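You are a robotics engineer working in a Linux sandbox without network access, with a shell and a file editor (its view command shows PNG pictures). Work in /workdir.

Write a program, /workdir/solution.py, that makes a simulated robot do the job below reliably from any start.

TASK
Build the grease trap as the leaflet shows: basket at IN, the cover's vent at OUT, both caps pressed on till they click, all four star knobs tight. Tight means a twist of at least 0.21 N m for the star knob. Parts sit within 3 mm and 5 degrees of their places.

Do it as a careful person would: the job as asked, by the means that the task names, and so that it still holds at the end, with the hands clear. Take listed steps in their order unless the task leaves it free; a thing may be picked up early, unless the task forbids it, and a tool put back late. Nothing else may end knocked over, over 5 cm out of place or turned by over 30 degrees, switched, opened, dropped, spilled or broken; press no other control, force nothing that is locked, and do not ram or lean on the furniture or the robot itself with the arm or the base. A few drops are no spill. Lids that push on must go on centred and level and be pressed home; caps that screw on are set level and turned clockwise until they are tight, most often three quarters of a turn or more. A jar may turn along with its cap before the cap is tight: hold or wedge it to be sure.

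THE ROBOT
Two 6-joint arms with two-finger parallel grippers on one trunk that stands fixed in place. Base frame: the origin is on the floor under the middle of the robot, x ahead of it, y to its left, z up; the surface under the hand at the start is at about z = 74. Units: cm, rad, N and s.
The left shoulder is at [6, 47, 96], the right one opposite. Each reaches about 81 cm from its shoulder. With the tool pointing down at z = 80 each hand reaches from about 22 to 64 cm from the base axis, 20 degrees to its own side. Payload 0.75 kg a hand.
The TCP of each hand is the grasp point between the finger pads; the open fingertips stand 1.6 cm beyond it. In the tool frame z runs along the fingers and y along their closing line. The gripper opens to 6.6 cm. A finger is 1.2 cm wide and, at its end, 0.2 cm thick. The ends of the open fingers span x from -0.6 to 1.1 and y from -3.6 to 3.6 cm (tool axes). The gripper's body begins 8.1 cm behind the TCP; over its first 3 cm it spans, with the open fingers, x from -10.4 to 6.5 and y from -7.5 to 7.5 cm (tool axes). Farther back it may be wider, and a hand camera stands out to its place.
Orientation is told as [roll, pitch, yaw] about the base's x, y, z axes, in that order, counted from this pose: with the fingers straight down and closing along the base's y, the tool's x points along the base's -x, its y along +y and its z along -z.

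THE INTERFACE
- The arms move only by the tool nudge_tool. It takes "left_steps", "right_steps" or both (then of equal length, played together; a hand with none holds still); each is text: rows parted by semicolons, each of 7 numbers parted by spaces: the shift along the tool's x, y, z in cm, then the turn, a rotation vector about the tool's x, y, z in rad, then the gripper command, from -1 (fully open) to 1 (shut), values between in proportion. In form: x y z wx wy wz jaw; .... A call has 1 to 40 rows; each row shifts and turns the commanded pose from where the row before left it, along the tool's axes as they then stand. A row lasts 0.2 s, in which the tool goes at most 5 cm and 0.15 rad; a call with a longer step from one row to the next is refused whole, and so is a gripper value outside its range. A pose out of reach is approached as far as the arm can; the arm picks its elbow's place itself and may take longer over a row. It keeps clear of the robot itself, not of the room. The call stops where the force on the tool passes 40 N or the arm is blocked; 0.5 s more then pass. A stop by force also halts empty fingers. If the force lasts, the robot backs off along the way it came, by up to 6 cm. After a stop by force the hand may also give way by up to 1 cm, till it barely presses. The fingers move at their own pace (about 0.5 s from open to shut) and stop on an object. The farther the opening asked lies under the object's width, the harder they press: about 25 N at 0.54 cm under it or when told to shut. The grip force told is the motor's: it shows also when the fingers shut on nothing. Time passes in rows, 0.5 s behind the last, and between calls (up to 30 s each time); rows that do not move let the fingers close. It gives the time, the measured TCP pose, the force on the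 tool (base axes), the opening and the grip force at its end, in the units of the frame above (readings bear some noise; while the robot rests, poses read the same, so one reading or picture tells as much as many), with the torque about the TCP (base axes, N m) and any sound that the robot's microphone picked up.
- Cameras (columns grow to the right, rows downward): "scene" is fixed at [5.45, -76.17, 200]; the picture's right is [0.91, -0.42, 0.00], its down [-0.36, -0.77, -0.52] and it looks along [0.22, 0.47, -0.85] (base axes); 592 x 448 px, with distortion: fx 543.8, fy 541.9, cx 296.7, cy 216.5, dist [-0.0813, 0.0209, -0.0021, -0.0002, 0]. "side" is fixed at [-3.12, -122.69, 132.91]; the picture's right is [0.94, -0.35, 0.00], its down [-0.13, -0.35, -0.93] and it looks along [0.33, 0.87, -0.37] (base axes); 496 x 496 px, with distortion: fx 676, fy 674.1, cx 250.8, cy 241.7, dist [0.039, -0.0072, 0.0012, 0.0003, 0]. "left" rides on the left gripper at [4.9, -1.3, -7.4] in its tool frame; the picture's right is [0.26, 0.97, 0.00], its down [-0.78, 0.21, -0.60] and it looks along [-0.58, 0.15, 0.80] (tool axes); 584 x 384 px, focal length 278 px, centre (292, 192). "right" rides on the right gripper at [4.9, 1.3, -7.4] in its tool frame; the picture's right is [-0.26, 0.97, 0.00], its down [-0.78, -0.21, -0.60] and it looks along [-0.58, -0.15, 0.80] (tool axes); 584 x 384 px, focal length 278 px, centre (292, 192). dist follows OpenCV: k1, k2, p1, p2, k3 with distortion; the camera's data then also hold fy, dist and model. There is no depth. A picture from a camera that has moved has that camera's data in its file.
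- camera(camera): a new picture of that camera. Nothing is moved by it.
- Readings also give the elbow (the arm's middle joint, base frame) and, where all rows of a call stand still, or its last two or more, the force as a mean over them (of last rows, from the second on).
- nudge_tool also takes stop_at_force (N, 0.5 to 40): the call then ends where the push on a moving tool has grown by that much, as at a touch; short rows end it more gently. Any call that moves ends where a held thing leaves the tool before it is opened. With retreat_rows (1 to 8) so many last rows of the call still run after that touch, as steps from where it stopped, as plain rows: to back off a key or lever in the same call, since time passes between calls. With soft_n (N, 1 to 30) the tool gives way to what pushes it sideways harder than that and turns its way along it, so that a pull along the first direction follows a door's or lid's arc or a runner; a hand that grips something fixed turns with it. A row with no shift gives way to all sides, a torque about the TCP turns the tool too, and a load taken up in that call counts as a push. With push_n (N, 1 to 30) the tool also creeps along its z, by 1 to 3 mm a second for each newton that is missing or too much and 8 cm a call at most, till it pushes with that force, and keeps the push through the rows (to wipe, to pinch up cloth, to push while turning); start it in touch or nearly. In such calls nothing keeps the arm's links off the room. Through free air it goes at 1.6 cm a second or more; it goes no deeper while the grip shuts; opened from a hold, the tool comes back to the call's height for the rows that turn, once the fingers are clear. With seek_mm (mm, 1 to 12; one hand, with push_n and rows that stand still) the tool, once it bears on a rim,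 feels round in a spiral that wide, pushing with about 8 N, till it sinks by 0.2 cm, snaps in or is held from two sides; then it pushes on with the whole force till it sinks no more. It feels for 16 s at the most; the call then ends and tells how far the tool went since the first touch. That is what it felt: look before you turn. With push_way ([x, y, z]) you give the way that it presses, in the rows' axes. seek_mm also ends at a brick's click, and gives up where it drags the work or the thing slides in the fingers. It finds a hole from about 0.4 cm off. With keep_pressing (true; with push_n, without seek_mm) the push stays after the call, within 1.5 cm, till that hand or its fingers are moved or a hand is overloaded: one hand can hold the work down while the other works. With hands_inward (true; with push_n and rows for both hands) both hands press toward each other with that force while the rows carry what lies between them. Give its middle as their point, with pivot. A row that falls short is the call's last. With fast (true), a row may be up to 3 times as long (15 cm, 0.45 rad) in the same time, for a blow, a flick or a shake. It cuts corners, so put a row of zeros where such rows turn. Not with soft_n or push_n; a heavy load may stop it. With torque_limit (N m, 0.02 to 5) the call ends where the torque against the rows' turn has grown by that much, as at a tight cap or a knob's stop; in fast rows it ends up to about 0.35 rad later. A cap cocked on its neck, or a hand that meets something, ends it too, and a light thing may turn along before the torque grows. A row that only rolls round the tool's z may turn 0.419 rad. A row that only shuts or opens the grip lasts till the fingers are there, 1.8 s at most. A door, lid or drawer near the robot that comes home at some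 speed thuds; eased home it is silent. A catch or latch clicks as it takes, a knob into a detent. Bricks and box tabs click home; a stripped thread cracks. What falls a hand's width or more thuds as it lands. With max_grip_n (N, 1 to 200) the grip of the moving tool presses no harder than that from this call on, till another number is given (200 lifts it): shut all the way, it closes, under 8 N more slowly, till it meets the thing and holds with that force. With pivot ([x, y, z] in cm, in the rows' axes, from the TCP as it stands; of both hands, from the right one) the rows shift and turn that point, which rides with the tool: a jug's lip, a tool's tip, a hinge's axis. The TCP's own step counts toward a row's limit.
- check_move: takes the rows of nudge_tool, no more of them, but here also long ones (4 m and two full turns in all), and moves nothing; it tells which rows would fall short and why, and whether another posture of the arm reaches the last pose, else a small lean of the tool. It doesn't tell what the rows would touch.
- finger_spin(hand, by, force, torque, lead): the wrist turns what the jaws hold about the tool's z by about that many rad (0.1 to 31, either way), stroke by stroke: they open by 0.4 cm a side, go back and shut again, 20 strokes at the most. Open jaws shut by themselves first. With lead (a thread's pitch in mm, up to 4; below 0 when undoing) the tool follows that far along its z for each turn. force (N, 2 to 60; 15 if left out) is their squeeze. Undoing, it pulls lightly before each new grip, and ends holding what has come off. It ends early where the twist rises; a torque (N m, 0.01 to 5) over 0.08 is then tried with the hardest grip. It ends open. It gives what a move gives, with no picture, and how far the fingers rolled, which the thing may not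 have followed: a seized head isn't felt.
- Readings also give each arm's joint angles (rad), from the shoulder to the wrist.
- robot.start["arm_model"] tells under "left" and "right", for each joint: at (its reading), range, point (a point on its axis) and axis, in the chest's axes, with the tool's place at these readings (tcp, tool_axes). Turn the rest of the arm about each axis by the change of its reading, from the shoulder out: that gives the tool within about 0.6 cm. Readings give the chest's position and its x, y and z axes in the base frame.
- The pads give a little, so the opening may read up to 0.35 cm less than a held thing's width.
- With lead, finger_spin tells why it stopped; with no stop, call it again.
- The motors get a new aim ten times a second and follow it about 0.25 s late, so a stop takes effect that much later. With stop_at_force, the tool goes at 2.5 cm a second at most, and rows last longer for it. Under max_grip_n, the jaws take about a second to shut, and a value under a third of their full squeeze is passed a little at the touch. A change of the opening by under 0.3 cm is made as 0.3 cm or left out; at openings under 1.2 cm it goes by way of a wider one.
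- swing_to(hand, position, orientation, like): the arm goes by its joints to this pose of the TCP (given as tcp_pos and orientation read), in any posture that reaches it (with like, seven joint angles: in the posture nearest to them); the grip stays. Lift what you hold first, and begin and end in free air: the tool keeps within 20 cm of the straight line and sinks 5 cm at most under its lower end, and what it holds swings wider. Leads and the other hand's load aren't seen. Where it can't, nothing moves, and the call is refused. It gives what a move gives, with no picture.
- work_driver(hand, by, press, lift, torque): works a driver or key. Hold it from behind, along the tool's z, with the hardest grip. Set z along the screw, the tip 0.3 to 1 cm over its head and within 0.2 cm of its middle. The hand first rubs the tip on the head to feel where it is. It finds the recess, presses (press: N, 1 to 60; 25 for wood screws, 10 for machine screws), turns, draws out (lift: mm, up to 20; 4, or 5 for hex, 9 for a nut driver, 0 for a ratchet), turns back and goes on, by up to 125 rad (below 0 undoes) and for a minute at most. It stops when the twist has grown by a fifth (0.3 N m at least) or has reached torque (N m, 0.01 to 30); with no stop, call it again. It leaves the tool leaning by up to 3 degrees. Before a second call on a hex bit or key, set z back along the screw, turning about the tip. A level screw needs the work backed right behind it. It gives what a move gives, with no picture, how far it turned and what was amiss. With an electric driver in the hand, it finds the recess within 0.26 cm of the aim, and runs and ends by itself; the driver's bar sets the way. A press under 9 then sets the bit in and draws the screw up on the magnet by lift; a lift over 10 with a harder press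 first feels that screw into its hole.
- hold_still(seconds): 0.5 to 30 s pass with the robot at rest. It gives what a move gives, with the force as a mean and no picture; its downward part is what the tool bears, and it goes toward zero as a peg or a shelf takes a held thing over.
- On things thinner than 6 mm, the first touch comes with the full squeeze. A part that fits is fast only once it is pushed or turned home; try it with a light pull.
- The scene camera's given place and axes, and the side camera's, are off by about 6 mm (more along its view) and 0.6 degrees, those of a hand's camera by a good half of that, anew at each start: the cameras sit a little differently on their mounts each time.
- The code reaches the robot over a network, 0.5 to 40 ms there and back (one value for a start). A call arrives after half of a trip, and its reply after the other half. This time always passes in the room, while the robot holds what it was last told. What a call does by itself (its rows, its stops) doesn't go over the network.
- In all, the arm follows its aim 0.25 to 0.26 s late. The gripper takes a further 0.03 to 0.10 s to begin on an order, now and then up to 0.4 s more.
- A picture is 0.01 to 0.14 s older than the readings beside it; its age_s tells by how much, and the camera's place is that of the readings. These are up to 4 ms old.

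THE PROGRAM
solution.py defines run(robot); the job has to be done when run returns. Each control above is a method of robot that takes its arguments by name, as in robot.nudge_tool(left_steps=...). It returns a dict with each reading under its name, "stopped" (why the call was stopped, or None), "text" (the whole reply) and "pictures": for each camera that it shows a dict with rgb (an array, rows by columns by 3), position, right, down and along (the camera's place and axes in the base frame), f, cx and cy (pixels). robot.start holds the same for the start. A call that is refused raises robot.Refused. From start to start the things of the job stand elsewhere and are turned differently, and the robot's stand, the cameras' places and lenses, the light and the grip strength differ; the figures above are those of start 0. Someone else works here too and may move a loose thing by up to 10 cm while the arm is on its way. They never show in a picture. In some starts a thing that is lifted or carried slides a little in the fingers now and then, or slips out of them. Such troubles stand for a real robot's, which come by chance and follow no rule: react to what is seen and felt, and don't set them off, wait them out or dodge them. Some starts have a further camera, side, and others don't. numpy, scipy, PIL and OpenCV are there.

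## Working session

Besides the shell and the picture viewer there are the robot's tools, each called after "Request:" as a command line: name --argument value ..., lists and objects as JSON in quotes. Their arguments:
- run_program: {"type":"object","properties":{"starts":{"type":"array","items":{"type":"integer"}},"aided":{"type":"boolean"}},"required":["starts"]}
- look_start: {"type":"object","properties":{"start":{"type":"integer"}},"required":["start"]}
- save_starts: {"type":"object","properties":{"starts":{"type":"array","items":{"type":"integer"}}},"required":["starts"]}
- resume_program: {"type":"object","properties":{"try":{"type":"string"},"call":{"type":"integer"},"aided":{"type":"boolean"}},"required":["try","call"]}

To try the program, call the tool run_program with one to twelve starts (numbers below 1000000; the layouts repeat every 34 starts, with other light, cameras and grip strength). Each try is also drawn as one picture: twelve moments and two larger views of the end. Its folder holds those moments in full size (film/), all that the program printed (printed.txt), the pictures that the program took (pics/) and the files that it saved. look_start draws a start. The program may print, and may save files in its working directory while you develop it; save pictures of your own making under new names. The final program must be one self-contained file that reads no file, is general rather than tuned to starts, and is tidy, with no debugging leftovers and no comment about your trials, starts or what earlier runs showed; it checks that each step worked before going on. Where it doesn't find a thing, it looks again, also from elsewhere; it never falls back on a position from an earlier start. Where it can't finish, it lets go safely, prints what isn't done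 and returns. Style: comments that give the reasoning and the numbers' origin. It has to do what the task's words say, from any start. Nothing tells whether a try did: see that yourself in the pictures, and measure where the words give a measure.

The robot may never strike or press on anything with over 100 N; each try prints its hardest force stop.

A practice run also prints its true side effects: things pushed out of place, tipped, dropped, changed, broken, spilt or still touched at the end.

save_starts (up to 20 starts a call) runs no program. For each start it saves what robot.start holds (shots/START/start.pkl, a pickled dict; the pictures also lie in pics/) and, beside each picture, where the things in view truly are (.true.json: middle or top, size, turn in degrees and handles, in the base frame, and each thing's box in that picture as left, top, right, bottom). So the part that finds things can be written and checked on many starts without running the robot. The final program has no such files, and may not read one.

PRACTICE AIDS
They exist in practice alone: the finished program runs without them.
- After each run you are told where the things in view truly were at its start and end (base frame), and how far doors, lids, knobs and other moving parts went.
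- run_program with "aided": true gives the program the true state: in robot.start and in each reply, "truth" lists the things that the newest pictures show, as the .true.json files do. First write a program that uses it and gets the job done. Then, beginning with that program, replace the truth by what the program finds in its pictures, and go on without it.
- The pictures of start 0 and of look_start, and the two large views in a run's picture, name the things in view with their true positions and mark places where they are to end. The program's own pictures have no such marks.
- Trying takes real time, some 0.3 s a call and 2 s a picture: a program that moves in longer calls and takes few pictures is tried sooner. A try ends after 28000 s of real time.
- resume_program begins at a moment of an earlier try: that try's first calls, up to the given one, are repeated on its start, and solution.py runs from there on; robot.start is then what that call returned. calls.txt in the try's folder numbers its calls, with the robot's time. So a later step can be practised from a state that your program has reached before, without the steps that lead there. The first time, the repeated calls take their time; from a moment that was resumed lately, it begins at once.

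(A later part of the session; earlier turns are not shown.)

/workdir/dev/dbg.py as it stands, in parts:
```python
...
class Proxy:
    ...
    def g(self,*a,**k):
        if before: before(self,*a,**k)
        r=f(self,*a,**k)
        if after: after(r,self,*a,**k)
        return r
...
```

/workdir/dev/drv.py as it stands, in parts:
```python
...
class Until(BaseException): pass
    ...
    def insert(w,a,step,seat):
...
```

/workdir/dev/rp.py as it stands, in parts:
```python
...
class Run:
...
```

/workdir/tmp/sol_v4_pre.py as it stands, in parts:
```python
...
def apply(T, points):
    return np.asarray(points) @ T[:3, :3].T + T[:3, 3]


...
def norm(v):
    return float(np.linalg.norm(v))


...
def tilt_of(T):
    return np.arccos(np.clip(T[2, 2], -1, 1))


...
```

```bash
cd /workdir && cat dev/md_knob.py && cat dev/drv.py && cat tmp/build.py tmp/mk.py tmp/ed.py
```

```text
from mc_insert import *
# ======================================================================================
# Star knobs: about five turns of 1 mm each, in strokes as long as the arm's reach allows.
# ======================================================================================
LOBE = np.pi / 3
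PITCH = 0.1
ACROSS = 2.74                                   # the knob's width over two flats
WIDE = 5.2                                      # opened so far, the fingers pass a cm outside the lobes
# Twists in N m, beyond the wrist's friction. 0.21 is asked; the mean of two readings is good to 0.02.
TIGHT, ENOUGH = 0.31, 0.255
# Grips across two flats, in the frame of a knob that is home. The first turns about the hand's last joint alone.
# The second has the fingers' middle, which lies beside the TCP, on the flats, and so bears 0.1 N m more.
SPINNING = frame(DOWN, 2.35 * Z)
WRENCHING = frame(DOWN, 2.15 * Z) @ shift(-0.48 * X)


def stroke_range(world, knob):
    """The arm, and the turns of its hand (from, down to) through which it can go. The hand has to stand
    upright: then only its last joint moves, whereas the play of the large ones would drag the tank about."""
    angles, best = np.arange(0, 4 * np.pi, 5 * DEG), (-np.inf,)
    axis = world.tank.pose @ shift(*knob.seat[:2, 3], RIM + LID)
    tools = np.array([axis @ turn(angle * Z) @ SPINNING for angle in angles])
    for arm in world.arms:
        free = (arm.margin(tools) > 0.04) & (arm.margin(tools @ shift(-3 * Z)) > -0.1)
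        free[free] = world.gaps(placed(hand_balls(WIDE), tools[free]), world.others(knob)).min(1, initial=3) > 0.1
        for first, last in np.flatnonzero(np.diff(np.r_[0, free, 0])).reshape(-1, 2):
            if (last - first) * 5 * DEG > 2 * LOBE:
                worth = min((last - first) * 5 * DEG, 5.5) + arm.margin(tools[(first + last) // 2])
                best = max(best, (worth, arm, angles[last - 1], angles[first]), key=lambda way: way[0])
    if len(best) == 1:
        raise Setback("neither hand can turn the knob there")
    return best[1:]


class Screwing:
    """A started knob's way down its stud."""

    def __init__(self, world, knob):
        self.world, self.knob, self.stud = world, knob, knob.seat[:2, 3]
        self.arm, self.first, self.last = stroke_range(world, knob)
        self.bias, self.frictions = np.zeros(3), []

    def tool(self, angle, grip):
        return shift(self.bias) @ self.world.tank.pose @ shift(*self.stud, RIM + LID) @ turn(angle * Z) @ grip

    def arc(self, a, b, grip):
        """Going clockwise the hand presses with a few newtons, which keeps the thread engaged."""
        return self.arm.joints(np.array([shift(-0.3 * Z * (b < a)) @ self.tool(angle, grip)
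                                         for angle in np.linspace(a, b, int(abs(b - a) / 0.1) + 2)[1:]]))

    def flats(self):
        """The hand's turn at which a stroke begins."""
        return self.first - (self.first - yaw_of(self.knob.seat)) % LOBE

    def twist(self):
        """The torque against a clockwise turn of the hand, with the friction of its last joint."""
        return -self.arm.torque @ self.arm.read[:3, 2]

    def see(self):
        """Follow the tank, which wanders a little with each stroke, and see how the knob stands on its stud."""
        world, knob, views = self.world, self.knob, [self.world.picture(self.arm)]
        world.register(views)
        found = best_of(fit(knob.shape, knob.pose @ turn(k * LOBE / 3 * Z), spread(0.15, 0.2, 0.5, 7), views,
                            world.others(knob)) for k in range(3))
        seen = found and inv(world.tank.pose) @ found.pose
        if not found or found.share < 0.27 or norm(seen[:2, 3] - self.stud) > 0.5:
            knob.built_in = False
            raise Setback("the knob is not seen on its stud")
        knob.seat = flat(*self.stud, seen[2, 3], yaw_of(seen))
        world.set_tank(world.tank.pose @ shift(*(seen[:2, 3] - self.stud), 0))

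    def close(self, grip):
        """Take hold of the knob; returns the hand's turn."""
        arm, angle = self.arm, self.flats()
        if arm.margin(self.tool((self.first + self.last) / 2, grip)) < -0.05:
            raise Setback("the tank has wandered out of reach")
        arm.settle(self.tool(angle, grip), 0.15)
        arm.grip(0.0)
        if not 2.5 < arm.opening < 3.2:
            raise Setback("the fingers missed the knob")
        return angle

    def go_back(self, angle):
        """Let go after a stroke that began at this turn of the hand, and wind the hand back."""
        arm, knob, before = self.arm, self.knob, self.knob.middle
        now = angle + 0.3 - (0.3 + yaw_of(inv(self.tool(angle, SPINNING)) @ arm.tool)) % (2 * np.pi)
        knob.seat = flat(*self.stud, knob.seat[2, 3] - PITCH * (angle - now) / (2 * np.pi), now)
        arm.grip(WIDE)
        arm.follow(self.arc(now, max(self.flats(), now), SPINNING), pace=3.2)
        self.see()
        # Where the hand has drawn the knob, there its true middle is: aim the other way by as much.
        self.bias = np.clip(self.bias - 0.6 * (knob.middle - before) * [1, 1, 0], -0.35, 0.35)

    def spin(self):
        """One long stroke. False if the knob has begun to bear."""
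        angle = self.close(SPINNING)
        free = self.arm.follow(self.arc(angle, self.last, SPINNING), pace=3.2, bound=True, torque_limit=0.15)
        if free:                                # the reading is all friction then
            self.frictions.append(self.twist())
        self.go_back(angle)
        return free

    def wrench(self):
        """Turn on in small steps, each good for 0.035 N m, and return the highest twist reached. The fingers may
        first slide for up to 8 steps, till they lie flat on the knob. If the twist stops growing after that,
        the tank turns along or they slide off again, and more would only do harm."""
        arm, angle = self.arm, self.close(WRENCHING)
        friction = np.median(self.frictions) if len(self.frictions) > 2 else 0.13
        twists, means, bearing = [0.0], [], []
        for now in angle - 0.06 * np.arange(20):
            arm.follow(self.arc(now, now - 0.06, WRENCHING), pace=1.0, bound=True)
            twists.append(self.twist() - friction)
            means.append(np.mean(twists[-2:]))
            if bearing or arm.opening < ACROSS + 0.03 or len(means) > 8:
                bearing.append(means[-1])
            stalled = max(bearing, default=0) > 0.15 and np.argmax(bearing) < len(bearing) - 3
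            if means[-1] > TIGHT or stalled or arm.opening < ACROSS - 0.12:
                break
        self.go_back(angle)
        return max(means)

    def finish(self):
        arm, twists = self.arm, []
        self.world.make_way(arm, self.knob.middle)
        arm.jaw = WIDE
        self.world.go(arm, self.tool(self.flats(), SPINNING) @ shift(-3 * Z))
        self.see()
        tool = self.tool(self.flats(), SPINNING)
        arm.move(tool @ shift(-3 * Z), tool, pace=1.2)
        for _ in range(int(70 / (self.first - self.last - LOBE))):          # the thread is 40 rad long
            if twists and twists[-1] > 0.12 or not self.spin():
                twists.append(self.wrench())
                # Weak fingers may not get that far, but what several tries agree on needs less margin.
                if twists[-1] > ENOUGH or len(twists) > 2 and min(twists[-3:]) > 0.21:
                    return arm.move(arm.tool @ shift(-3 * Z), pace=1.5)
                if len(twists) > 5:
                    break
        raise Setback("the knob does not get tight")
"""Development driver: tracing and checkpoints."""
from me_main import *
import dbg
from dbg import *
cv2.setNumThreads(1)
def short(r): return ' | '.join(l for l in r['text'].split('\n') if not l.startswith(('right_','left_','chest','left joints','right joints','clock')))
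def setup(overlays=True):
    B=Builder
    import m8_world,mb_handle,mc_insert,md_knob,me_main
    record([m8_world,mb_handle,mc_insert,md_knob,me_main])
    trace(B)
    f=lambda p:None if p is None else '(%.1f,%.1f,%.0f)'%(p[0],p[1],p[2]/DEG)
    wrap_method(B,'work',before=lambda w,s:(log('=== WORK',14-len(w.todo),s.name,s.seat[:2,3]),save(w,f'step{14-len(w.todo)}')))
    S=Screwing
    wrap_method(S,'finish',before=lambda j:(log('=== SCREW',j.arm.name,'range',round((j.first-j.last)/DEG)),save(j.world,f'screw{14-len(j.world.todo)}')),after=lambda r,j:log(' screwed',fmt(j.knob.seat),tru(j.knob)))
    wrap_method(S,'wrench',before=lambda j:log('  wrench'),after=lambda r,j:log('  wrenched %.2f'%r))
    wrap_method(S,'twist',after=lambda r,j:log('   twist %.2f'%r,j.arm.opening,'q6 %.2f'%j.arm.q[5]))
    wrap_method(S,'see',after=lambda r,j:log('   knob',fmt(j.knob.seat),[(t['centre'],t['yaw']) for t in P[0].truth if t['name']=='star knob' and norm(j.knob.middle-t['centre'])<2],'tank',fmt(j.world.tank.pose)))
    wrap_method(Arm,'press_till_click',before=lambda a:log('  preclick',a.force,fmt(a.tool)),after=lambda r,a:log('  click',a.clicked,a.force,fmt(a.tool)))
    wrap_method(Arm,'ease',before=lambda a:log('  ease',a.force,fmt(a.tool)))
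    wrap_method(B,'insert',before=lambda w,a,s,seat:(log(' insert',a.name,'lean',round(np.arccos(min(1,-(w.tank.pose@seat@inv(a.hold))[2,2]))/DEG)),save(w,f'insert{14-len(w.todo)}')))
    wrap_method(B,'station_for',after=lambda r,w,t,s,_:log(' station',f(place_of(w.tank.pose)),'->',f(r)))
    wrap_method(B,'press',before=lambda w,c:log(' PRESS'))
    wrap_method(B,'set_down',before=lambda w,a,p:log(' set_down',fmt(p)))
    wrap_method(B,'recover',before=lambda w,put_back:log(' RECOVER',put_back))
    wrap_method(B,'watch',after=lambda r,w,*a:r or log(' NO WATCH'))
    J=Placing; rel=lambda j:fmt(inv(j.world.tank.pose@j.step.seat)@j.arm.tool@j.arm.hold)
    wrap_method(J,'enter',before=lambda j,wy:log('  before',rel(j)),after=lambda r,j,wy:log('  enter',r,'height %.2f'%j.height,rel(j),j.arm.force))
    wrap_method(J,'is_inside',after=lambda r,j:r or log('  NOT INSIDE'))
    wrap_method(J,'find_stud',after=lambda r,j:log('  stud',j.seat[:2,3],P[0].fit and (round(P[0].fit.share,2),P[0].fit.count)))
    wrap_method(J,'catches',after=lambda r,j,d:log('  catches',r,fmt(j.offset),j.arm.force,'drift',d))
    js=J.sight
    def sight(j):
        b=fmt(j.offset); js(j); j.world.others(); log('  sight',b,'->',fmt(j.offset),tru(j.arm.held),'| tank',fmt(j.world.tank.pose),tru(j.world.tank),j.arm.force)
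    J.sight=sight
    wrap_method(B,'release',before=lambda w,a:a.held and log('  release',fmt(inv(w.tank.pose)@a.tool@a.hold),a.force,a.opening))
    wrap_method(B,'add',after=lambda r,w,n,p:log(' found',n,fmt(p),tru(w.things[-1])))
    wrap_method(Arm,'push',before=lambda a,force,**k:log('  prepush',a.force),after=lambda r,a,force,**k:log('  push',force,k,a.clicked,short(a.reply)[:130]))
    g=B.go
    def go(w,a,goal):
        try: return g(w,a,goal)
        except Setback as e:
            log('  GOFAIL',e,a.q,a.joints(goal) if goal.ndim==2 else goal,w.other(a).q,short(a.reply)[:250]); raise
    B.go=go
    c=B.confirm
    def confirm(w,t,s,views):
        try: return c(w,t,s,views)
        finally:
            r=P[0].fit; log('  confirm',t.built_in,r and f'{r.share:.2f} n{r.count} '+fmt(inv(w.tank.pose)@r.pose),tru(t),'| tank',fmt(w.tank.pose),tru(w.tank))
    B.confirm=confirm
class Until(BaseException): pass
def main(robot,run=None,call=0,until=99,overlays=True,hook=None,post=None,skip=0,pre=None):
    robot=start(robot,call); setup(overlays); del STEPS[:skip]; pre and pre()
    wk=Builder.work
    def work(w,s):
        if 14-len(w.todo)>=until: raise Until()
        return wk(w,s)
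    Builder.work=work
    try:
        if run:
            w=load(glob.glob(f'/workdir/runs/{run}*/ck_{call}.pkl')[0])
        else:
            w=Builder(robot); w.look_round(); log('offsets',w.left.offsets/DEG,w.right.offsets/DEG); w.rate_stations()
        if hook: hook(w)
        try: w.build()
        except Until: pass
        post and post(w)
        if until>=14: w.withdraw(); log('DONE',P[0].clock)
        else: save(w,'end')
    except Exception: log(traceback.format_exc())
def knobtest(w):
    knob=w.pieces.pop(); w.things.append(knob); w.set_tank(w.tank.pose)
    w.tank.shape=w.tank.kind.shape=joined([(SHAPES['closed tank'],np.eye(4)),*((p.shape,p.seat) for p in w.pieces)],0.5)
    for dx,z in ((0,2.35),(0.38,1.95),(0.2,1.95),(0.55,1.95),(0,1.95),(0.38,2.35),(0.38,1.95)):
        j=Screwing(w,knob); arm=j.arm; G=frame(DOWN,z*Z)@shift(-dx*X)
        arm.jaw=WIDE; w.go(arm,j.tool(j.flats(),SPINNING)@shift(-3*Z)); j.see()
        T=j.tool(j.flats(),G); arm.move(T@shift(-3*Z),T,pace=1.2)
        a=j.close(G); wd=arm.opening; out=[]; y0=yaw_of(w.tank.pose)
        for k in range(9):
            arm.follow(j.arc(a-0.06*k,a-0.06*k-0.06,G),pace=1.0,bound=True); t=-np.dot(arm.reply[arm.name+'_torque'],arm.read[:3,2]); out.append('%.2f/%.2f'%(t,arm.opening))
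            if arm.opening<wd-0.15 or t>0.62: break
        j.go_back(a); arm.move(arm.tool@shift(-3*Z))
        log('LAB',dx,z,wd,' '.join(out),'tank turned %.1f'%(wrap(yaw_of(w.tank.pose)-y0)/DEG))
def by_start(**kw):
    """Arguments of main by the start's number: s16=dict(...), other=dict(...)"""
    return kw.get('s'+os.getcwd().split('start')[-1],kw.get('other',{}))
def unscrewtest(w):
    c=Placing.catches; n=Builder.nearest_seat; st={'k':0,'miss':False}
    def catches(j,d):
        r=c(j,d)
        if r and st['k']<2: st['k']+=1; st['miss']=True; raise Setback('TEST')
        return r
    def ns(w,t,s):
        seat,m=n(w,t,s)
        if st['miss']: st['miss']=False; return seat,1.0
        return seat,m
    Placing.catches=catches; Builder.nearest_seat=ns
    wrap_method(Builder,'lift',after=lambda r,w,a:log('  lifted',a.force,fmt(a.tool),w.picture(a) and [(t['name'][-5:],t['centre']) for t in P[0].truth if 'tank' in t['name'] or 'cover' in t['name']]))
    wrap_method(Builder,'turn_back',before=lambda w,a:log('  turn_back',fmt(a.tool)),after=lambda r,w,a:log('  turned',fmt(a.tool),a.force))
def entrylab(w):
    import mc_insert
    orig=Placing.slide_in
    def slide(j):
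        arm,step,tool=j.arm,j.step,j.tool
        if step.name in FITTINGS:
            j.sight()
            for k,(dx,dy) in enumerate([(0,0),(0,0),(0,0.2),(0,-0.2),(0.12,0),(-0.12,0),(0,0.3),(0,-0.3),(0,0),(0,0)]):
                sides=sorted(BOTH,key=lambda s:-arm.margin(tool(way_in(step,s)[0])))
                side=sides[k%2] if arm.margin(tool(way_in(step,sides[1])[0]))>0.1 else sides[0]
                over,*way=[shift(dx,dy,0)@o for o in way_in(step,side)]
                above=max(min(step.clear,j.height)-step.mouth-0.5,0)
                arm.move(tool(shift(above*Z)@over),tool(over),pace=1.2); j.sight(); arm.settle(tool(over),point=arm.hold[:3,3])
                h0=arm.hold; t0=j.world.tank.pose
                a=j.enter(way); b=j.is_inside()
                log('LAB',step.name,side,(dx,dy),a,b,fmt(j.offset),'swivel %.1f'%(norm(rotvec(inv(h0)@arm.hold))/DEG),'tank %.2f'%haul(place_of(t0),place_of(j.world.tank.pose)))
                arm.move_toward(shift((step.mouth+0.8-j.height)*Z)@arm.tool,pace=1.0,bound=True)
        orig(j)
    Placing.slide_in=slide
def sidetest(w):
    g=GRASPS['tank']; g.costs[g.widths<1]+=3
def covertest(w,lift=1.6):
    """Force a drag by the loose cover, with the hand rising on the way."""
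    import ma_station
    st={'n':0}; sf=Builder.station_for; fo=Arm.follow
    def station_for(w,t,steps,test):
        if w.cover_is_loose() and st['n']==0:
            st['n']=1; here=place_of(w.tank.pose); d=haul(here,w.stations)
            c=np.min([w.station_costs[s] for s in KNOBS],0)+np.abs(d-9)
            return w.stations[np.argmin(c)]
        return sf(w,t,steps,test)
    Builder.station_for=station_for
    dr=Builder.drag
    def drag(w,goal):
        dr(w,goal)
        if w.cover_is_loose() and st['n']==1:
            st['n']=2; here=place_of(w.tank.pose)
            a,g,_=w.best_pinch(np.array([here,here+[0.3,0,0],here+[0.6,0,0],here+[0.9,0,0]])); w.go(w.other(a),PARKED); w.take(a,w.tank,g); T=w.tank.pose
            end=int(os.getcwd().split('start')[-1])%3-1
            M=T@(turn(end*8*DEG*Y,about=(end*10,0,RIM)) if end else shift(2.3*Z))@inv(T)
            a.move(M@a.tool,pace=1.0); a.move(T@(turn(end*0.04*Z,about=(end*10,0,0)) if end else shift(0.7,0.4,0))@inv(T)@a.tool,pace=1.0)
            a.move(shift(-0.6*Z)@a.tool); log('  UNSEATED',end); w.release(a)
    Builder.drag=drag
def cmdlab(w=None):
    """Log the true commanded pose beside the believed one."""
    out=open('cmd.pkl','wb'); C={}
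    snd=Arm.send
    def send(a,rows,**o):
        c=C.get(a.name)
        r=snd(a,rows,**o)
        if not r or 'push_n' in o: C[a.name]=None
        elif c is not None:
            for row in rows: c=c@frame(rot(np.array(row[3:])),row[:3])
            C[a.name]=c
        return r
    Arm.send=send
    fo=Arm.follow
    def follow(a,path,pace=3.0,bound=False,**o):
        if a.name not in C: C[a.name]=a.read
        d=dict(n=P[0].n,arm=a.name,held=a.held and a.held.name,bound=bound,pace=pace,by=sys._getframe(1).f_code.co_name,q0=a.q-a.offsets,lag0=a.lag,C0=C[a.name],goal=path[-1]-a.offsets,steps=len(path))
        r=fo(a,path,pace,bound,**o)
        d.update(q1=a.q-a.offsets,lag1=a.lag,C1=C[a.name],ok=r,force=a.force,torque=a.torque); pickle.dump(d,out); out.flush()
        return r
    Arm.follow=follow
    g=Arm.grip
    def grip(a,o):
        T=a.tool; j=a.jaw; g(a,o)
        if j==0 and o>0: log('  spring',(inv(T)@a.tool)[:3,3],sys._getframe(1).f_code.co_name)
    Arm.grip=grip
def droptest(w):
    """Let the first plate fall somewhere on its way."""
    n=int(os.getcwd().split('start')[-1]); rng=np.random.default_rng(n); st={'n':0}; go=Builder.go
    def go2(w,a,goal):
        if a.held and 'plate' in a.held.name and st['n']==0:
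            st['n']=1; q=a.joints(goal) if goal.ndim==2 else goal; path=w.route(a,q)
            k=int(rng.uniform(4,14)); a.follow(path[:k]); log('  DROP at',fmt(a.tool),k,len(path))
            a.grip(3.0); a.grip(0.0); raise Setback('TEST drop')
        return go(w,a,goal)
    Builder.go=go2
    wrap_method(Builder,'pass_on',before=lambda w,a,s:(log(' PASS',a.name),save(w,'pass')),after=lambda r,w,a,s:log(' passed'))
    wrap_method(Builder,'plan_passing',after=lambda r,w,a,s:log('  meet',fmt(r[0]),r[1]))
    wrap_method(Builder,'check',after=lambda r,w,t,s:(log('  checked',fmt(t.pose),t.seat is not None),save(w,'checked')))
def laytest(w):
    """Tip the first plate over where there is room."""
    n=int(os.getcwd().split('start')[-1]); rng=np.random.default_rng(n); st={'n':0}; ins=Builder.insert
    def insert(w,a,step,seat):
        if st['n']: return ins(w,a,step,seat)
        st['n']=1; t=a.held; G=GRASPS[t.name]; others=w.others(t)
        for k in range(3000):
            B=shift(rng.uniform(26,62),rng.uniform(-60,10),TABLE)@turn(Z*rng.uniform(0,6.3)); F=B@shift(0.2*Z)@turn(np.pi/2*Y); U=B@shift(0.5*Z)@turn(0.3*Y)
            if w.gaps(placed(t.kind.balls,shift(0.3*Z)@F),others).min()<0.2 or w.on_table(apply(F,t.shape.corners)).min()<-1: continue
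            if a.margin(U@inv(a.hold))<0.1 or w.room(a,[a.joints(shift(3*Z)@U@inv(a.hold))])[0]<2: continue
            if w.usable(a,t,F[None],3).min()<np.inf: break
        log('  DROP at',fmt(F),k); w.go(a,shift(3*Z)@U@inv(a.hold)); a.move(U@inv(a.hold),pace=1.0)
        a.grip(3.0); a.move_toward(a.tool@shift(-4*Z)); a.grip(0.0); raise Setback('TEST drop')
    Builder.insert=insert
    wrap_method(Builder,'pass_on',before=lambda w,a,s:(log(' PASS',a.name),save(w,'pass')),after=lambda r,w,a,s:log(' passed'))
    wrap_method(Builder,'plan_passing',after=lambda r,w,a,s:log('  meet',fmt(r[0]),r[1]))
    wrap_method(Builder,'check',after=lambda r,w,t,s:(log('  checked',fmt(t.pose),t.seat is not None),save(w,'checked')))
    Builder.leave_plate=lambda w,postpone:None
    import me_main; me_main.TRIES=5
import glob,re
out=[open('/workdir/dev/head.txt').read()]
for p in sorted(glob.glob('/workdir/dev/m[0-9a-z]_*.py')):
    s=re.sub(r'^from m\w_\w+ import \*\n','',open(p).read(),flags=re.M)
    out.append(s.strip('\n')+'\n\n\n')
open('/workdir/solution.py','w').write(''.join(out).rstrip('\n')+'\n')
import sys
# usage: mk.py "args of main"
open('/workdir/solution.py','w').write(f'''import os
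os.environ['OMP_NUM_THREADS']=os.environ['OPENBLAS_NUM_THREADS']='1'
import sys; sys.path.insert(0,'/workdir/dev')
from drv import *
def run(robot):
    main(robot,{sys.argv[1] if len(sys.argv)>1 else ''})
''')
def sub(path,*pairs):
    p='/workdir/dev/'+path; s=open(p).read()
    for a,b in zip(pairs[::2],pairs[1::2]):
        assert s.count(a)==1,(path,s.count(a),a[:80])
        s=s.replace(a,b)
    open(p,'w').write(s)
def cut(path,a,b,new):
    """Replace from the start of a up to (not including) b; b=None: to the end."""
    p='/workdir/dev/'+path; s=open(p).read()
    assert s.count(a)==1,(path,s.count(a),a); i=s.index(a); j=len(s) if b is None else s.index(b,i+1)
    open(p,'w').write(s[:i]+new+s[j:])
```

```bash
cd /workdir && ls -d runs/061* && for s in 12; do d=$(ls -d runs/061*start$s); grep -n -E "DROP|checked|RECOVER|plate:|locate|recogn|===" $d/printed.txt | cut -c1-200 | head -70; done
```

```text
runs/061_start11
runs/061_start12
runs/061_start13
runs/061_start14
runs/061_start15
runs/061_start16
```

```bash
cd /workdir && cat dev/dbg.py | cut -c1-220 | head -120; cat tmp/t134.py
```

```text
"""Development helpers: call counting, checkpoints, logs."""
import sys,os,pickle,time,traceback,glob
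import m3_parts,m7_find,m4_vision
from m1_geom import *
np.set_printoptions(precision=2,suppress=True,linewidth=200)
T0=time.process_time()
class Proxy:
    def __init__(s,robot,n=0): s.__dict__.update(r=robot,n=n,truth={},clock=0,last=None,shots=0); open('first_call','w').write(str(n))
    def __getattr__(s,k):
        v=getattr(s.r,k)
        if k in('Refused','start'): return v
        def f(**kw):
            s.n+=1; r=v(**kw); s.clock=r.get('clock',s.clock); s.last=r
            if r.get('stopped'): log('   STOP',k,r['stopped'])
            for l in r.get('text','').splitlines():
                if l.startswith('heard'): log('   SOUND',l,r.get('heard'))
            th=r.get('truth'); s.shots+=k=='camera'
            if th and k=='camera':
                s.truth=th['things'] if isinstance(th,dict) else th
            return r
        return f
P=[None]
def log(*a): print(f'{P[0].n if P[0] else 0}',*a,flush=True)
def ids():
    d={id(v):('k',k) for k,v in m7_find.KINDS.items()}; d.update({id(v):('s',k) for k,v in m3_parts.SHAPES.items()}); return d
def save(obj,tag):
    D=ids()
    class Pk(pickle.Pickler):
        def persistent_id(s,o): return ('r',0) if o is P[0] else D.get(id(o))
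    Pk(open(f'ck_{P[0].n}.pkl','wb')).dump(obj); log('CK',tag,f'{P[0].clock:.0f}s cpu{time.process_time()-T0:.0f}')
def load(path):
    class Up(pickle.Unpickler):
        def persistent_load(s,p): return P[0] if p[0]=='r' else (m7_find.KINDS if p[0]=='k' else m3_parts.SHAPES)[p[1]]
    w=Up(open(path,'rb')).load()
    from copy import copy
    for t in w.things: t.__dict__.setdefault('misses',[]); t.__dict__.setdefault('clicked',False); t.__dict__.setdefault('built_in',t.seat is not None)
    for a in w.arms: a.__dict__.setdefault('clicked',False)
    if not hasattr(w,'pieces'):
        w.pieces=[]; w.tank.kind=copy(w.tank.kind)
        for t in list(w.things):
            if t.seat is not None: t.seat[2,3]=0.2 if t.seat[2,3]<1 else 6.2; w.absorb(t)
    if w.scene: w.scene.k=0
    return w
def fmt(T): return f'({T[0,3]:.2f} {T[1,3]:.2f} {T[2,3]:.2f} y{yaw_of(T)/DEG:.1f} t{tilt_of(T)/DEG:.1f})'
def stp(v): return '('+' '.join(f'{x:.2f}' for x in v[:3])+' | '+' '.join(f'{x/DEG:.1f}' for x in v[3:])+')'
NM={'tank':'grease trap tank','closed tank':'grease trap cover','basket':'strainer basket','cover':'grease trap cover','board':'lid board','rack':'trap parts board'}
def tru(thing):
    c=[t for t in P[0].truth if t['name']==NM.get(thing.name,thing.name)]
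    if not c: return 'truth?'
    m=apply(thing.pose,[0,0,14.83] if thing.name=='closed tank' else m3_parts.SHAPES[thing.name].middle)
    t=min(c,key=lambda t:norm(m-t['centre']))
    return f"E{np.round(m-t['centre'],2)} Y{t['yaw']:.0f} T{t['tilt']}"
VIEWS=[]
def keep(view,things,tag):
    """Save an overlay picture."""
    from show import overlay
    os.makedirs('ov',exist_ok=True)
    cv2.imwrite(f'ov/{P[0].n:04d}_{len(VIEWS):03d}_{tag}.jpg',overlay(view,things,2,tag=f'{P[0].n} {tag}'),[1,88]); VIEWS.append(0)
def wrap_method(cls,name,before=None,after=None):
    f=getattr(cls,name)
    def g(self,*a,**k):
        if before: before(self,*a,**k)
        r=f(self,*a,**k)
        if after: after(r,self,*a,**k)
        return r
    setattr(cls,name,g)
def start(robot,n=0):
    sys.stdout=open('out.txt','w',buffering=1); P[0]=Proxy(robot,n); return P[0]
FITS=[]
def record(mods):
    """Keep every fit's inputs, for replay offline."""
    import m4_vision
    V=m4_vision.View; init=V.__init__; names={id(v):k for k,v in m3_parts.SHAPES.items()}
    def vi(s,*a,**k): init(s,*a,**k); s.k=P[0].shots
    V.__init__=vi
    out=open('fits.pkl','wb')
    def fit(shape,T,cov,views,others=(),**k):
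        r=m4_vision.fit(shape,T,cov,views,others,**k)
        for s in [shape]+[s for s,_ in others]:
            if id(s) not in names: names[id(s)]='tank%d'%len(names); FITS.append(s); pickle.dump(dict(new=names[id(s)],shape=s),out)
        if 1:
            pickle.dump(dict(n=P[0].n,by=sys._getframe(1).f_code.co_name,name=names[id(shape)],T=T,cov=cov,k=k,views=[(v.k,v.pose,cv2.imencode('.png',v.free.astype(np.uint8))[1]) for v in views],others=[(names.get(id(s))
        P[0].__dict__['fit']=r
        return r
    for m in mods: m.fit=fit
def trace(cls):
    """Log the main methods."""
    wrap_method(cls,'recognise',after=lambda r,w,t,views,hint:log(' rec',t.name,r,fmt(t.pose),tru(t)))
    wrap_method(cls,'take',before=lambda w,a,t,g:log(' take',a.name,t.name,g),after=lambda r,w,a,t,g:log('  took',a.opening,'lean',round(np.arccos(min(1,-a.tool[2,2]))/DEG),tru(t)))
    wrap_method(cls,'fit_held',after=lambda r,w,a,view:log('  held',r and f'{r.share:.2f} n{r.count}','hold',a.hold[:3,3],'%.0f'%(np.arctan2(a.hold[0,2],-a.hold[2,2])/DEG),a.opening))
import sys; sys.path.insert(0,'/workdir/dev')
from rp import *
for s,n in ((1,100),(2,104),(3,105),(4,99),(6,103),(6,122)):
    R=Run(f'059_start{s}'); F=[f for f in R.fits if f.n==n and 'plate' in f.name]
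    f=F[0]; sh,T,cov,views,others=R.get(f); kind=KINDS[f.name]; near=apply(T,sh.middle)
    tr=[t for t in f.truth if t['name']==f.name]
    err=lambda P:min((apply(P,sh.middle)-t['centre'] for t in tr),key=norm)
    print('####',s,f.name,'hint',fmt(T),[(g.by,g.res and round(g.res[1],2)) for g in F],[(t['centre'],t['tilt']) for t in tr])
    t0=time.time(); C=[]
    O=[Outlines(v,kind,others) for v in views]
    G=[('hint',T)]+[(f'g{i}',g) for i,o in enumerate(O) for g in o.guesses(near)]
    G+=[('lean',T@shift(0,y,0)@turn(a*DEG*Y)) for y in (-6,-3,0,3,6) for a in (-30,-15,0,15,30)]
    for tag,g in G:
        r=fit(sh,g,spread(1.0,0.5,7,7),views,others,keep=2)
        if r:
            m=np.array([o.match(r.pose) for o in O]); C.append((r.share*m[:,1].mean(),tag,r,m))
    C.sort(key=lambda c:-c[0])
    for c,tag,r,m in C[:4]: print('  %.2f'%c,tag,'share %.2f n%d'%(r.share,r.count),m.ravel(),fmt(r.pose),'E',err(r.pose))
    print(len(G),'%.1fs'%(time.time()-t0))
```

```bash
cd /workdir && for s in 12 11 13; do echo "#### $s"; grep -n -E "DROP|checked|RECOVER|plate:| rec |===|STOP|take|took|PASS" runs/061_start$s/out.txt | cut -c1-170 | head -48; done; cat dev/rp.py | cut -c1-240
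```

```text
#### 12
13:50 === WORK 1 weir plate [-4.  0.]
15:54  rec weir plate True (62.12 -32.28 74.75 y-90.2 t0.5) E[-0.37 -0.32 -0.05] Y-90 T0
16:54   checked (62.12 -32.28 74.75 y-90.2 t0.5) False
17:54 CK checked 189s cpu42
19:59  rec tank True (54.94 -8.03 74.30 y-91.6 t0.1) E[-0.15 -0.33  0.2 ] Y-92 T0
20:60  take right tank 32
21:66   took 2.18 lean 23 E[-0.14 -0.32  0.18] Y-92 T0
24:75  rec tank True (46.55 -8.37 74.29 y-70.7 t0.2) E[-0.13 -0.29  0.19] Y-71 T0
25:75  take right weir plate 39
26:79   took 0.31 lean 15 E[-0.41 -0.44 -0.04] Y-90 T0
30:84   DROP at (60.06 -32.57 96.42 y179.3 t165.3) 6 43
31:weir plate: TEST drop
32:86  RECOVER False
35:94  rec tank True (46.45 -8.31 74.31 y-70.6 t0.1) E[-0.24 -0.22  0.21] Y-71 T0
36:94 === WORK 1 weir plate [-4.  0.]
38:98  rec weir plate True (62.21 -28.12 74.77 y89.9 t0.3) E[-0.3  -0.18 -0.03] Y-90 T6
39:98   checked (62.21 -28.12 74.77 y89.9 t0.3) False
40:98 CK checked 280s cpu47
41:weir plate: no grasp reaches the weir plate and its place
42:98  RECOVER True
43:102  rec tank True (46.48 -8.27 74.32 y-70.7 t0.1) E[-0.21 -0.18  0.22] Y-71 T0
44:102 === WORK 1 weir plate [-4.  0.]
46:106  rec weir plate True (62.13 -29.14 74.99 y-90.1 t7.0) E[-0.35 -0.5   0.14] Y-90 T6
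47:106   checked (62.13 -29.14 74.99 y-90.1 t7.0) False
48:106 CK checked 296s cpu50
50:106  take right weir plate 88
51:110    STOP nudge_tool stopped in row 6 (right hand): the force on the tool passed its limit at 40 N (the readings are from after the stop); the commanded pose is now 
52:114    STOP nudge_tool stopped in row 1 (right hand): the force on the tool passed its limit at 44 N (the readings are from after the stop); the commanded pose is now 
53:114   took 0.26 lean 19 E[-0.42 -0.43  0.15] Y-90 T6
54:weir plate: the weir plate did not come up
55:115  RECOVER False
58:122  rec tank True (46.48 -8.31 74.30 y-70.6 t0.1) E[-0.21 -0.21  0.2 ] Y-71 T0
59:122 === WORK 1 weir plate [-4.  0.]
61:126  rec weir plate True (63.03 -28.00 75.86 y-90.9 t0.2) E[-0.48  0.38  1.06] Y-91 T0
62:126   checked (63.03 -28.00 75.86 y-90.9 t0.2) False
63:126 CK checked 341s cpu53
65:126  take right weir plate 88
66:132   took 0.34 lean 15 E[-0.43  0.35  1.09] Y-91 T0
81:154 === WORK 2 scum plate [-1.1  0. ]
83:158  rec scum plate True (62.90 -39.55 74.80 y-91.0 t0.2) E[-0.38 -0.35 -0.  ] Y-91 T0
84:158   checked (62.90 -39.55 74.80 y-91.0 t0.2) False
85:158 CK checked 395s cpu56
87:158  take right scum plate 86
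88:164   took 0.31 lean 7 E[-0.45 -0.41 -0.02] Y-91 T0
103:184 === WORK 3 weir plate [1.8 0. ]
105:189  rec weir plate True (61.94 -28.28 73.77 y89.2 t1.6) E[-1.77  4.36 -1.03] Y-91 T6
106:189   checked (61.94 -28.28 73.77 y89.2 t1.6) False
107:189 CK checked 446s cpu60
#### 11
13:51 === WORK 2 scum plate [-1.1  0. ]
15:55  rec scum plate True (61.46 -38.96 74.56 y-94.1 t0.4) E[-0.14  0.28 -0.24] Y-94 T0
16:55   checked (61.46 -38.96 74.56 y-94.1 t0.4) False
17:55 CK checked 181s cpu43
19:60  rec tank True (58.62 -7.58 74.10 y0.9 t0.2) E[-0.47  0.32 -0.  ] Y1 T0
20:61  take right tank 12
21:69   took 0.28 lean 15 E[-0.52  0.26 -0.06] Y1 T0
24:78  rec tank True (56.20 -5.65 74.10 y-50.4 t0.1) E[-0.38  0.25 -0.  ] Y-51 T0
25:79  take right tank 90
26:88   took 0.28 lean 15 E[-0.46  0.19 -0.09] Y-51 T0
29:98  rec tank True (42.45 -3.85 74.18 y-91.2 t0.2) E[-0.43  0.14  0.08] Y-92 T0
30:98  take right scum plate 41
31:103   took 0.3 lean 23 E[-0.2   0.28 -0.26] Y-94 T0
35:108   DROP at (59.27 -38.96 97.26 y175.6 t157.8) 5 41
37:scum plate: TEST drop
38:110  RECOVER False
41:118  rec tank True (42.45 -3.83 74.18 y-91.2 t0.2) E[-0.44  0.16  0.08] Y-92 T0
42:118 === WORK 2 scum plate [-1.1  0. ]
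44:122  rec scum plate False (61.89 -39.03 74.92 y-93.9 t1.4) E[ 0.14 -1.97 -0.98] Y-94 T21
45:scum plate: the scum plate is nowhere to be seen
46:149  RECOVER True
47:153  rec tank True (42.46 -3.83 74.17 y-91.2 t0.1) E[-0.43  0.16  0.07] Y-92 T0
48:153 === WORK 2 scum plate [-1.1  0. ]
50:157  rec scum plate True (55.99 -38.81 74.81 y-93.9 t22.9) E[-5.42  0.66 -1.57] Y-94 T21
51:157   checked (55.99 -38.81 74.81 y-93.9 t22.9) False
52:157 CK checked 404s cpu52
54:157  take right scum plate 88
56:scum plate: the fingers missed the scum plate: they stand 0.0 cm apart
57:165  RECOVER False
58:169  rec tank True (42.46 -3.85 74.18 y-91.2 t0.2) E[-0.41  0.13  0.08] Y-92 T0
59:169 === WORK 2 scum plate [-1.1  0. ]
61:173  rec scum plate True (61.64 -35.40 74.49 y-94.1 t5.6) E[-0.16  0.29 -0.33] Y-94 T6
62:173   checked (61.64 -35.40 74.49 y-94.1 t5.6) False
63:173 CK checked 437s cpu55
64:scum plate: no grasp reaches the scum plate and its place
65:173  RECOVER True
66:177  rec tank True (42.48 -3.85 74.18 y-91.2 t0.2) E[-0.4   0.15  0.08] Y-92 T0
67:177 === WORK 2 scum plate [-1.1  0. ]
69:181  rec scum plate False (55.94 -39.13 74.81 y-93.9 t23.4) E[-5.46  0.38 -1.59] Y-94 T21
70:scum plate: the scum plate is nowhere to be seen
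71:206 === WORK 2 weir plate [1.8 0. ]
73:210  rec weir plate True (62.15 -27.85 74.54 y-94.1 t1.3) E[-0.33  0.42 -0.26] Y-94 T0
74:210   checked (62.15 -27.85 74.54 y-94.1 t1.3) False
75:210 CK checked 513s cpu59
77:210  take right weir plate 86
78:215   took 0.3 lean 7 E[-0.32  0.29 -0.26] Y-94 T0
93:239 === WORK 3 scum plate [4.7 0. ]
95:243  rec scum plate False (55.94 -39.13 74.81 y-93.9 t23.4) E[-5.46  0.38 -1.59] Y-94 T21
#### 13
13:50 === WORK 2 scum plate [-1.1  0. ]
15:54  rec scum plate True (51.64 -39.09 74.98 y-91.3 t0.6) E[-0.38 -0.13  0.18] Y-91 T0
16:54   checked (51.64 -39.09 74.98 y-91.3 t0.6) False
17:54 CK checked 197s cpu42
19:59  rec tank True (48.28 -7.36 74.15 y-5.6 t0.1) E[-0.12  0.04  0.05] Y-5 T0
20:60  take right tank 8
21:66   took 0.27 lean 0 E[-0.2  -0.05  0.04] Y-5 T0
24:75  rec tank True (39.19 -6.58 74.21 y-19.9 t0.1) E[-0.22  0.03  0.11] Y-20 T0
25:75  take right scum plate 13
26:79   took 0.31 lean 8 E[-0.48 -0.06  0.16] Y-91 T0
30:84   DROP at (51.36 -37.54 102.81 y-178.4 t172.6) 12 37
32:scum plate: TEST drop
33:86  RECOVER False
36:94  rec tank True (39.22 -6.56 74.19 y-19.9 t0.1) E[-0.2   0.05  0.09] Y-20 T0
37:94 === WORK 2 scum plate [-1.1  0. ]
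39:98  rec scum plate True (50.33 -37.80 74.95 y-91.2 t17.9) E[-1.63 -1.13 -0.15] Y-91 T6
40:98   checked (50.33 -37.80 74.95 y-91.2 t17.9) False
41:98 CK checked 285s cpu49
42:scum plate: no grasp reaches the scum plate and its place
43:98  RECOVER True
44:102  rec tank True (39.22 -6.56 74.22 y-19.9 t0.1) E[-0.19  0.04  0.12] Y-20 T0
45:102 === WORK 2 scum plate [-1.1  0. ]
47:106  rec scum plate True (51.62 -35.25 74.67 y-91.2 t3.3) E[-0.36 -0.1  -0.14] Y-91 T6
48:106   checked (51.62 -35.25 74.67 y-91.2 t3.3) False
49:106 CK checked 302s cpu53
51:106  take right scum plate 35
53:scum plate: the fingers missed the scum plate: they stand 0.9 cm apart
54:113  RECOVER False
55:117  rec tank True (39.20 -6.57 74.19 y-19.9 t0.1) E[-0.21  0.04  0.09] Y-20 T0
56:117 === WORK 2 scum plate [-1.1  0. ]
58:121  rec scum plate True (51.79 -35.38 74.59 y-90.8 t3.7) E[-0.46 -0.21 -0.22] Y-91 T6
59:121   checked (51.79 -35.38 74.59 y-90.8 t3.7) False
60:121 CK checked 336s cpu57
62:121  take right scum plate 13
63:127   took 0.83 lean 10 E[-0.44 -0.22 -0.22] Y-91 T6
82:156    STOP nudge_tool stopped in row 12 (right hand): the force on the tool changed by as much as was asked; the commanded pose now lies on the row's line, as far alo
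85:scum plate: the scum plate sticks 4.5 cm over its seat
86:157  RECOVER True
92:167    STOP nudge_tool stopped in row 10 (right hand): it sank and bears again, or is held from two sides; the commanded pose is now the measured one
96:176  rec tank True (39.66 -5.87 74.21 y-20.1 t0.1) E[-0.25  0.04  0.11] Y-20 T0
97:176 === WORK 2 scum plate [-1.1  0. ]
99:180  rec scum plate True (50.92 -35.66 74.99 y-91.2 t4.9) E[-1.09 -0.63 -1.23] Y-91 T90
100:180   checked (50.92 -35.66 74.99 y-91.2 t4.9) False
101:180 CK checked 450s cpu67
103:184  rec tank True (39.64 -5.90 74.20 y-20.2 t0.2) E[-0.25  0.02  0.1 ] Y-20 T0
104:185  take right tank 86
105:193   took 0.27 lean 0 E[-0.28 -0.05  0.  ] Y-20 T0
108:202  rec tank True (34.30 -9.29 74.16 y-79.1 t0.1) E[-0.19  0.12  0.06] Y-79 T0
"""Replay of recorded fits."""
import glob,json,pickle,os,time
from me_main import *
from show import overlay,sheet
from dbg import fmt,stp,NM
np.set_printoptions(precision=2,suppress=True,linewidth=200)
class Run:
    def __init__(s,run):
        s.d=sorted(glob.glob(f'/workdir/runs/{run}*'))[0]; s.fits=[]; f=open(s.d+'/fits.pkl','rb')
        try:
            while 1:
                d=pickle.load(f)
                if 'new' in d: SHAPES[d['new']]=d['shape']
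                else: s.fits.append(SimpleNamespace(**d))
        except EOFError: pass
        s.pics=sorted((p for p in glob.glob(s.d+'/pics/*.png') if not os.path.basename(p).startswith('000_')),key=lambda p:int(os.path.basename(p).split('_')[0]))
        if not os.path.exists(s.d+'/first_call') or int(open(s.d+'/first_call').read()): s.pics=s.pics[1:] if len(s.pics)>max(v[0] for f in s.fits for v in f.views) else s.pics
    def view(s,k,pose,free):
        p=s.pics[k-1]; d=json.load(open(p[:-4]+'.json')); d['rgb']=cv2.imread(p)[:,:,::-1]
        v=View(d,pose); v.free=cv2.imdecode(free,0)>0; v.arm=SimpleNamespace(calibrated=True); v.cast=s.cast(os.path.basename(p).split('_')[1][:-4]); return v
    def cast(s,cam):
        p=f"{s.d}/pics/000_{cam}.png"; c=s.__dict__.setdefault('casts',{})
        if cam=='scene' or not os.path.exists(p): return np.zeros(3)
        if cam not in c:
            j=json.load(open(p[:-4]+'.json')); j['rgb']=cv2.imread(p)[:,:,::-1]; k=1 if cam=='right' else -1
            m=frame(np.c_[[-0.26*k,0.97,0],[-0.78,-0.21*k,-0.6],[-0.58,-0.15*k,0.8]],[4.9,1.3*k,-7.4]); m[:3,:3]=rot(rotvec(m))
            c[cam]=colour_cast(View(j,m),6.6)
        return c[cam]
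    def get(s,f): return SHAPES[f.name],f.T,f.cov,[s.view(*v) for v in f.views],[(SHAPES[n],p) for n,p in f.others if n]
def true_pose(f):
    t=[t for t in f.truth if t['name']==NM.get(f.name,f.name)]; m=apply(f.res[0] if f.res else f.T,SHAPES[f.name].middle)
    return min(t,key=lambda t:norm(m-t['centre'])) if t else None
if __name__=='__main__':
    # rp.py run scale cols call[.index][:crop]...   (no call: list)
    import sys; R=Run(sys.argv[1]); ims=[]
    for a in sys.argv[4:]:
        a,*crop=a.split(':'); n,*k=a.split('.'); F=[f for f in R.fits if f.n==int(n)]
        for j,f in enumerate(F): print(n,j,f.by,f.name,len(f.views),f.res and (fmt(f.res[0]),round(f.res[1],2),f.res[2]))
        f=F[int(k[0]) if k else -1]; sh,T,cov,views,others=R.get(f)
        for v in views:
            im=overlay(v,[(sh,f.res[0] if f.res else T)],float(sys.argv[2]),crop and list(map(int,crop[0].split(','))),tag=a,others=others); ims.append(im)
    if os.path.exists('/workdir/tmp/a.png'): os.remove('/workdir/tmp/a.png')
    sheet(ims,int(sys.argv[3]))
```

```bash
cd /workdir && export OMP_NUM_THREADS=1 && cat > tmp/t135.py <<'EOF'
import sys; sys.path.insert(0,'/workdir/dev')
from rp import *
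for s in (11,12,13,14,15,16):
    R=Run(f'061_start{s}')
    ns=sorted({f.n for f in R.fits if 'plate' in f.name and f.by=='recognise'})
    for n in ns:
        F=[f for f in R.fits if f.n==n and 'plate' in f.name]
        f=F[0]; sh=SHAPES[f.name]
        tr=[t for t in f.truth if t['name']==f.name]
        err=lambda P:min(((apply(P,sh.middle)-t['centre'],t['tilt']) for t in tr),key=lambda e:norm(e[0])) if tr else None
        G=[g for g in F if g.by=='find' and g.res]
        G.sort(key=lambda g:-g.res[1])
        d=lambda g:g.res and '%.2f n%d t%.0f E%s T%s'%(g.res[1],g.res[2],tilt_of(g.res[0])/DEG,*err(g.res[0]))
        last=[g for g in F if g.by=='recognise'][-1]
        print(s,n,f.name[:4],'hint',d(f),'| best find',G and d(G[0]),'| last',d(last) if last is not f else '')
EOF
python tmp/t135.py
```

```text
11 55 scum hint 0.76 n309 t1 E[-0.15  0.26 -0.26] T0 | best find [] | last 
11 122 scum hint 0.35 n241 t2 E[ 1.15 -1.43 -1.3 ] T21 | best find [] | last 
11 157 scum hint 0.39 n257 t4 E[ 1.15 -1.85 -1.26] T21 | best find [] | last 
11 173 scum hint 0.82 n329 t6 E[-0.16  0.29 -0.33] T6 | best find [] | last 
11 181 scum hint 0.30 n399 t25 E[-5.46  0.76 -0.71] T21 | best find [] | last 
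11 210 weir hint 0.73 n432 t1 E[-0.33  0.42 -0.26] T0 | best find [] | last 
11 243 scum hint 0.30 n388 t26 E[-5.42  0.7  -0.75] T21 | best find [] | last 
11 277 scum hint 0.30 n391 t25 E[-5.74  0.74 -0.78] T21 | best find [] | last 
11 310 scum hint 0.23 n358 t25 E[-5.3   0.31 -1.38] T21 | best find [] | last 
11 343 scum hint 0.24 n367 t25 E[-5.22  0.69 -0.91] T21 | best find [] | last 
11 376 scum hint 0.23 n358 t25 E[-5.    0.3  -1.49] T21 | best find [] | last 
11 409 scum hint 0.30 n403 t26 E[-5.43  0.72 -0.74] T21 | best find [] | last 
11 442 scum hint 0.23 n357 t26 E[-5.47  0.25 -1.44] T21 | best find [] | last 
11 475 scum hint 0.29 n391 t25 E[-5.51  0.72 -0.71] T21 | best find [] | last 
11 508 scum hint 0.32 n412 t25 E[-5.21  0.72 -0.76] T21 | best find [] | last 
11 541 scum hint 0.22 n358 t25 E[-5.17  0.32 -1.53] T21 | best find [] | last 
11 574 scum hint 0.31 n398 t25 E[-5.45  0.73 -0.71] T21 | best find [] | last 
11 607 scum hint 0.29 n393 t25 E[-5.59  0.74 -0.73] T21 | best find [] | last 
12 54 weir hint 0.82 n394 t1 E[-0.38 -0.28 -0.06] T0 | best find [] | last 
12 98 weir hint 0.34 n457 t1 E[-0.58 -2.82 -0.44] T21 | best find [] | last 
12 106 weir hint 0.42 n338 t7 E[-0.35 -0.5   0.14] T6 | best find [] | last 
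12 126 weir hint 0.59 n267 t1 E[-0.97  0.31  0.95] T0 | best find [] | last 
12 158 scum hint 0.82 n256 t0 E[-0.38 -0.35 -0.  ] T0 | best find [] | last 
12 189 weir hint 0.44 n417 t2 E[-1.77  4.36 -1.03] T6 | best find [] | last 
12 205 weir hint 0.41 n411 t2 E[-1.11  4.32 -1.15] T6 | best find [] | last 
12 224 weir hint 0.44 n461 t1 E[-1.01  6.02 -0.47] T6 | best find [] | last 
12 235 weir hint 0.19 n430 t4 E[-1.27  5.15 -0.48] T6 | best find [] | last 
12 269 weir hint 0.41 n414 t3 E[-1.46  5.17 -1.52] T6 | best find [] | last 
12 300 scum hint 0.80 n340 t1 E[-0.42 -0.51 -0.03] T0 | best find [] | last 
12 359 weir hint 0.43 n402 t1 E[-1.86  2.96 -2.21] T6 | best find [] | last 
12 398 weir hint 0.44 n390 t2 E[-1.2   3.43 -2.01] T0 | best find [] | last 
12 435 weir hint 0.38 n416 t1 E[-1.82  3.55 -2.42] T0 | best find [] | last 
12 469 weir hint 0.37 n409 t1 E[-1.59  3.23 -3.04] T6 | best find [] | last 
12 505 weir hint 0.46 n413 t0 E[-1.8   3.71 -3.4 ] T6 | best find [] | last 
12 544 weir hint 0.35 n410 t1 E[-1.6   3.21 -3.23] T6 | best find [] | last 
12 578 weir hint 0.46 n411 t1 E[-1.71  3.68 -3.6 ] T6 | best find [] | last 
13 54 scum hint 0.81 n266 t1 E[-0.38 -0.13  0.18] T0 | best find [] | last 
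13 98 scum hint 0.36 n358 t1 E[-0.32 -1.07  0.77] T13 | best find [] | last 
13 106 scum hint 0.53 n228 t3 E[-0.36 -0.1  -0.14] T6 | best find [] | last 
13 121 scum hint 0.51 n299 t4 E[-0.46 -0.21 -0.22] T6 | best find [] | last 
13 180 scum hint 0.44 n297 t5 E[-1.09 -0.63 -1.23] T90 | best find [] | last 
13 272 scum hint 0.15 n286 t16 E[-1.86  1.97  0.38] T90 | best find [] | last 
13 331 scum hint 0.25 n271 t105 E[-0.34 -2.53 -2.23] T105 | best find [] | last 
13 402 scum hint 0.42 n249 t105 E[-0.5   0.39 -1.11] T105 | best find [] | last 
14 58 weir hint 0.80 n433 t1 E[ 0.57 -0.56 -0.27] T0 | best find [] | last 
14 109 weir hint 0.83 n415 t1 E[ 0.5  -0.74 -0.17] T0 | best find [] | last 
14 142 scum hint 0.91 n246 t0 E[ 0.39 -0.57 -0.21] T0 | best find [] | last 
14 175 weir hint 0.84 n431 t1 E[ 0.33 -0.45 -0.22] T0 | best find [] | last 
14 208 scum hint 0.83 n340 t0 E[ 0.42 -0.54 -0.21] T0 | best find [] | last 
15 58 scum hint 0.80 n270 t1 E[-0.07 -0.05 -0.13] T0 | best find [] | last 
15 122 scum hint 0.32 n347 t2 E[ 0.06 -3.62  0.64] T2 | best find [] | last 
15 128 scum hint 0.29 n279 t81 E[-0.42 -0.74 -3.25] T72 | best find [] | last 
15 201 weir hint 0.71 n397 t1 E[-0.15 -0.05 -0.12] T0 | best find [] | last 
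15 265 scum hint 0.71 n341 t2 E[-0.12  0.03 -0.04] T2 | best find [] | last 
16 56 weir hint 0.73 n416 t1 E[ 0.26  0.1  -0.06] T0 | best find [] | last 
16 105 weir hint 0.56 n467 t4 E[ 2.49  0.12 -0.05] T4 | best find [] | last 
16 137 scum hint 0.89 n220 t0 E[ 0.24  0.07 -0.29] T0 | best find [] | last 
16 172 weir hint 0.75 n431 t1 E[ 0.4   0.23 -0.31] T0 | best find [] | last 
16 216 scum hint 0.77 n337 t1 E[ 0.3   0.1  -0.34] T0 | best find [] | last 
```

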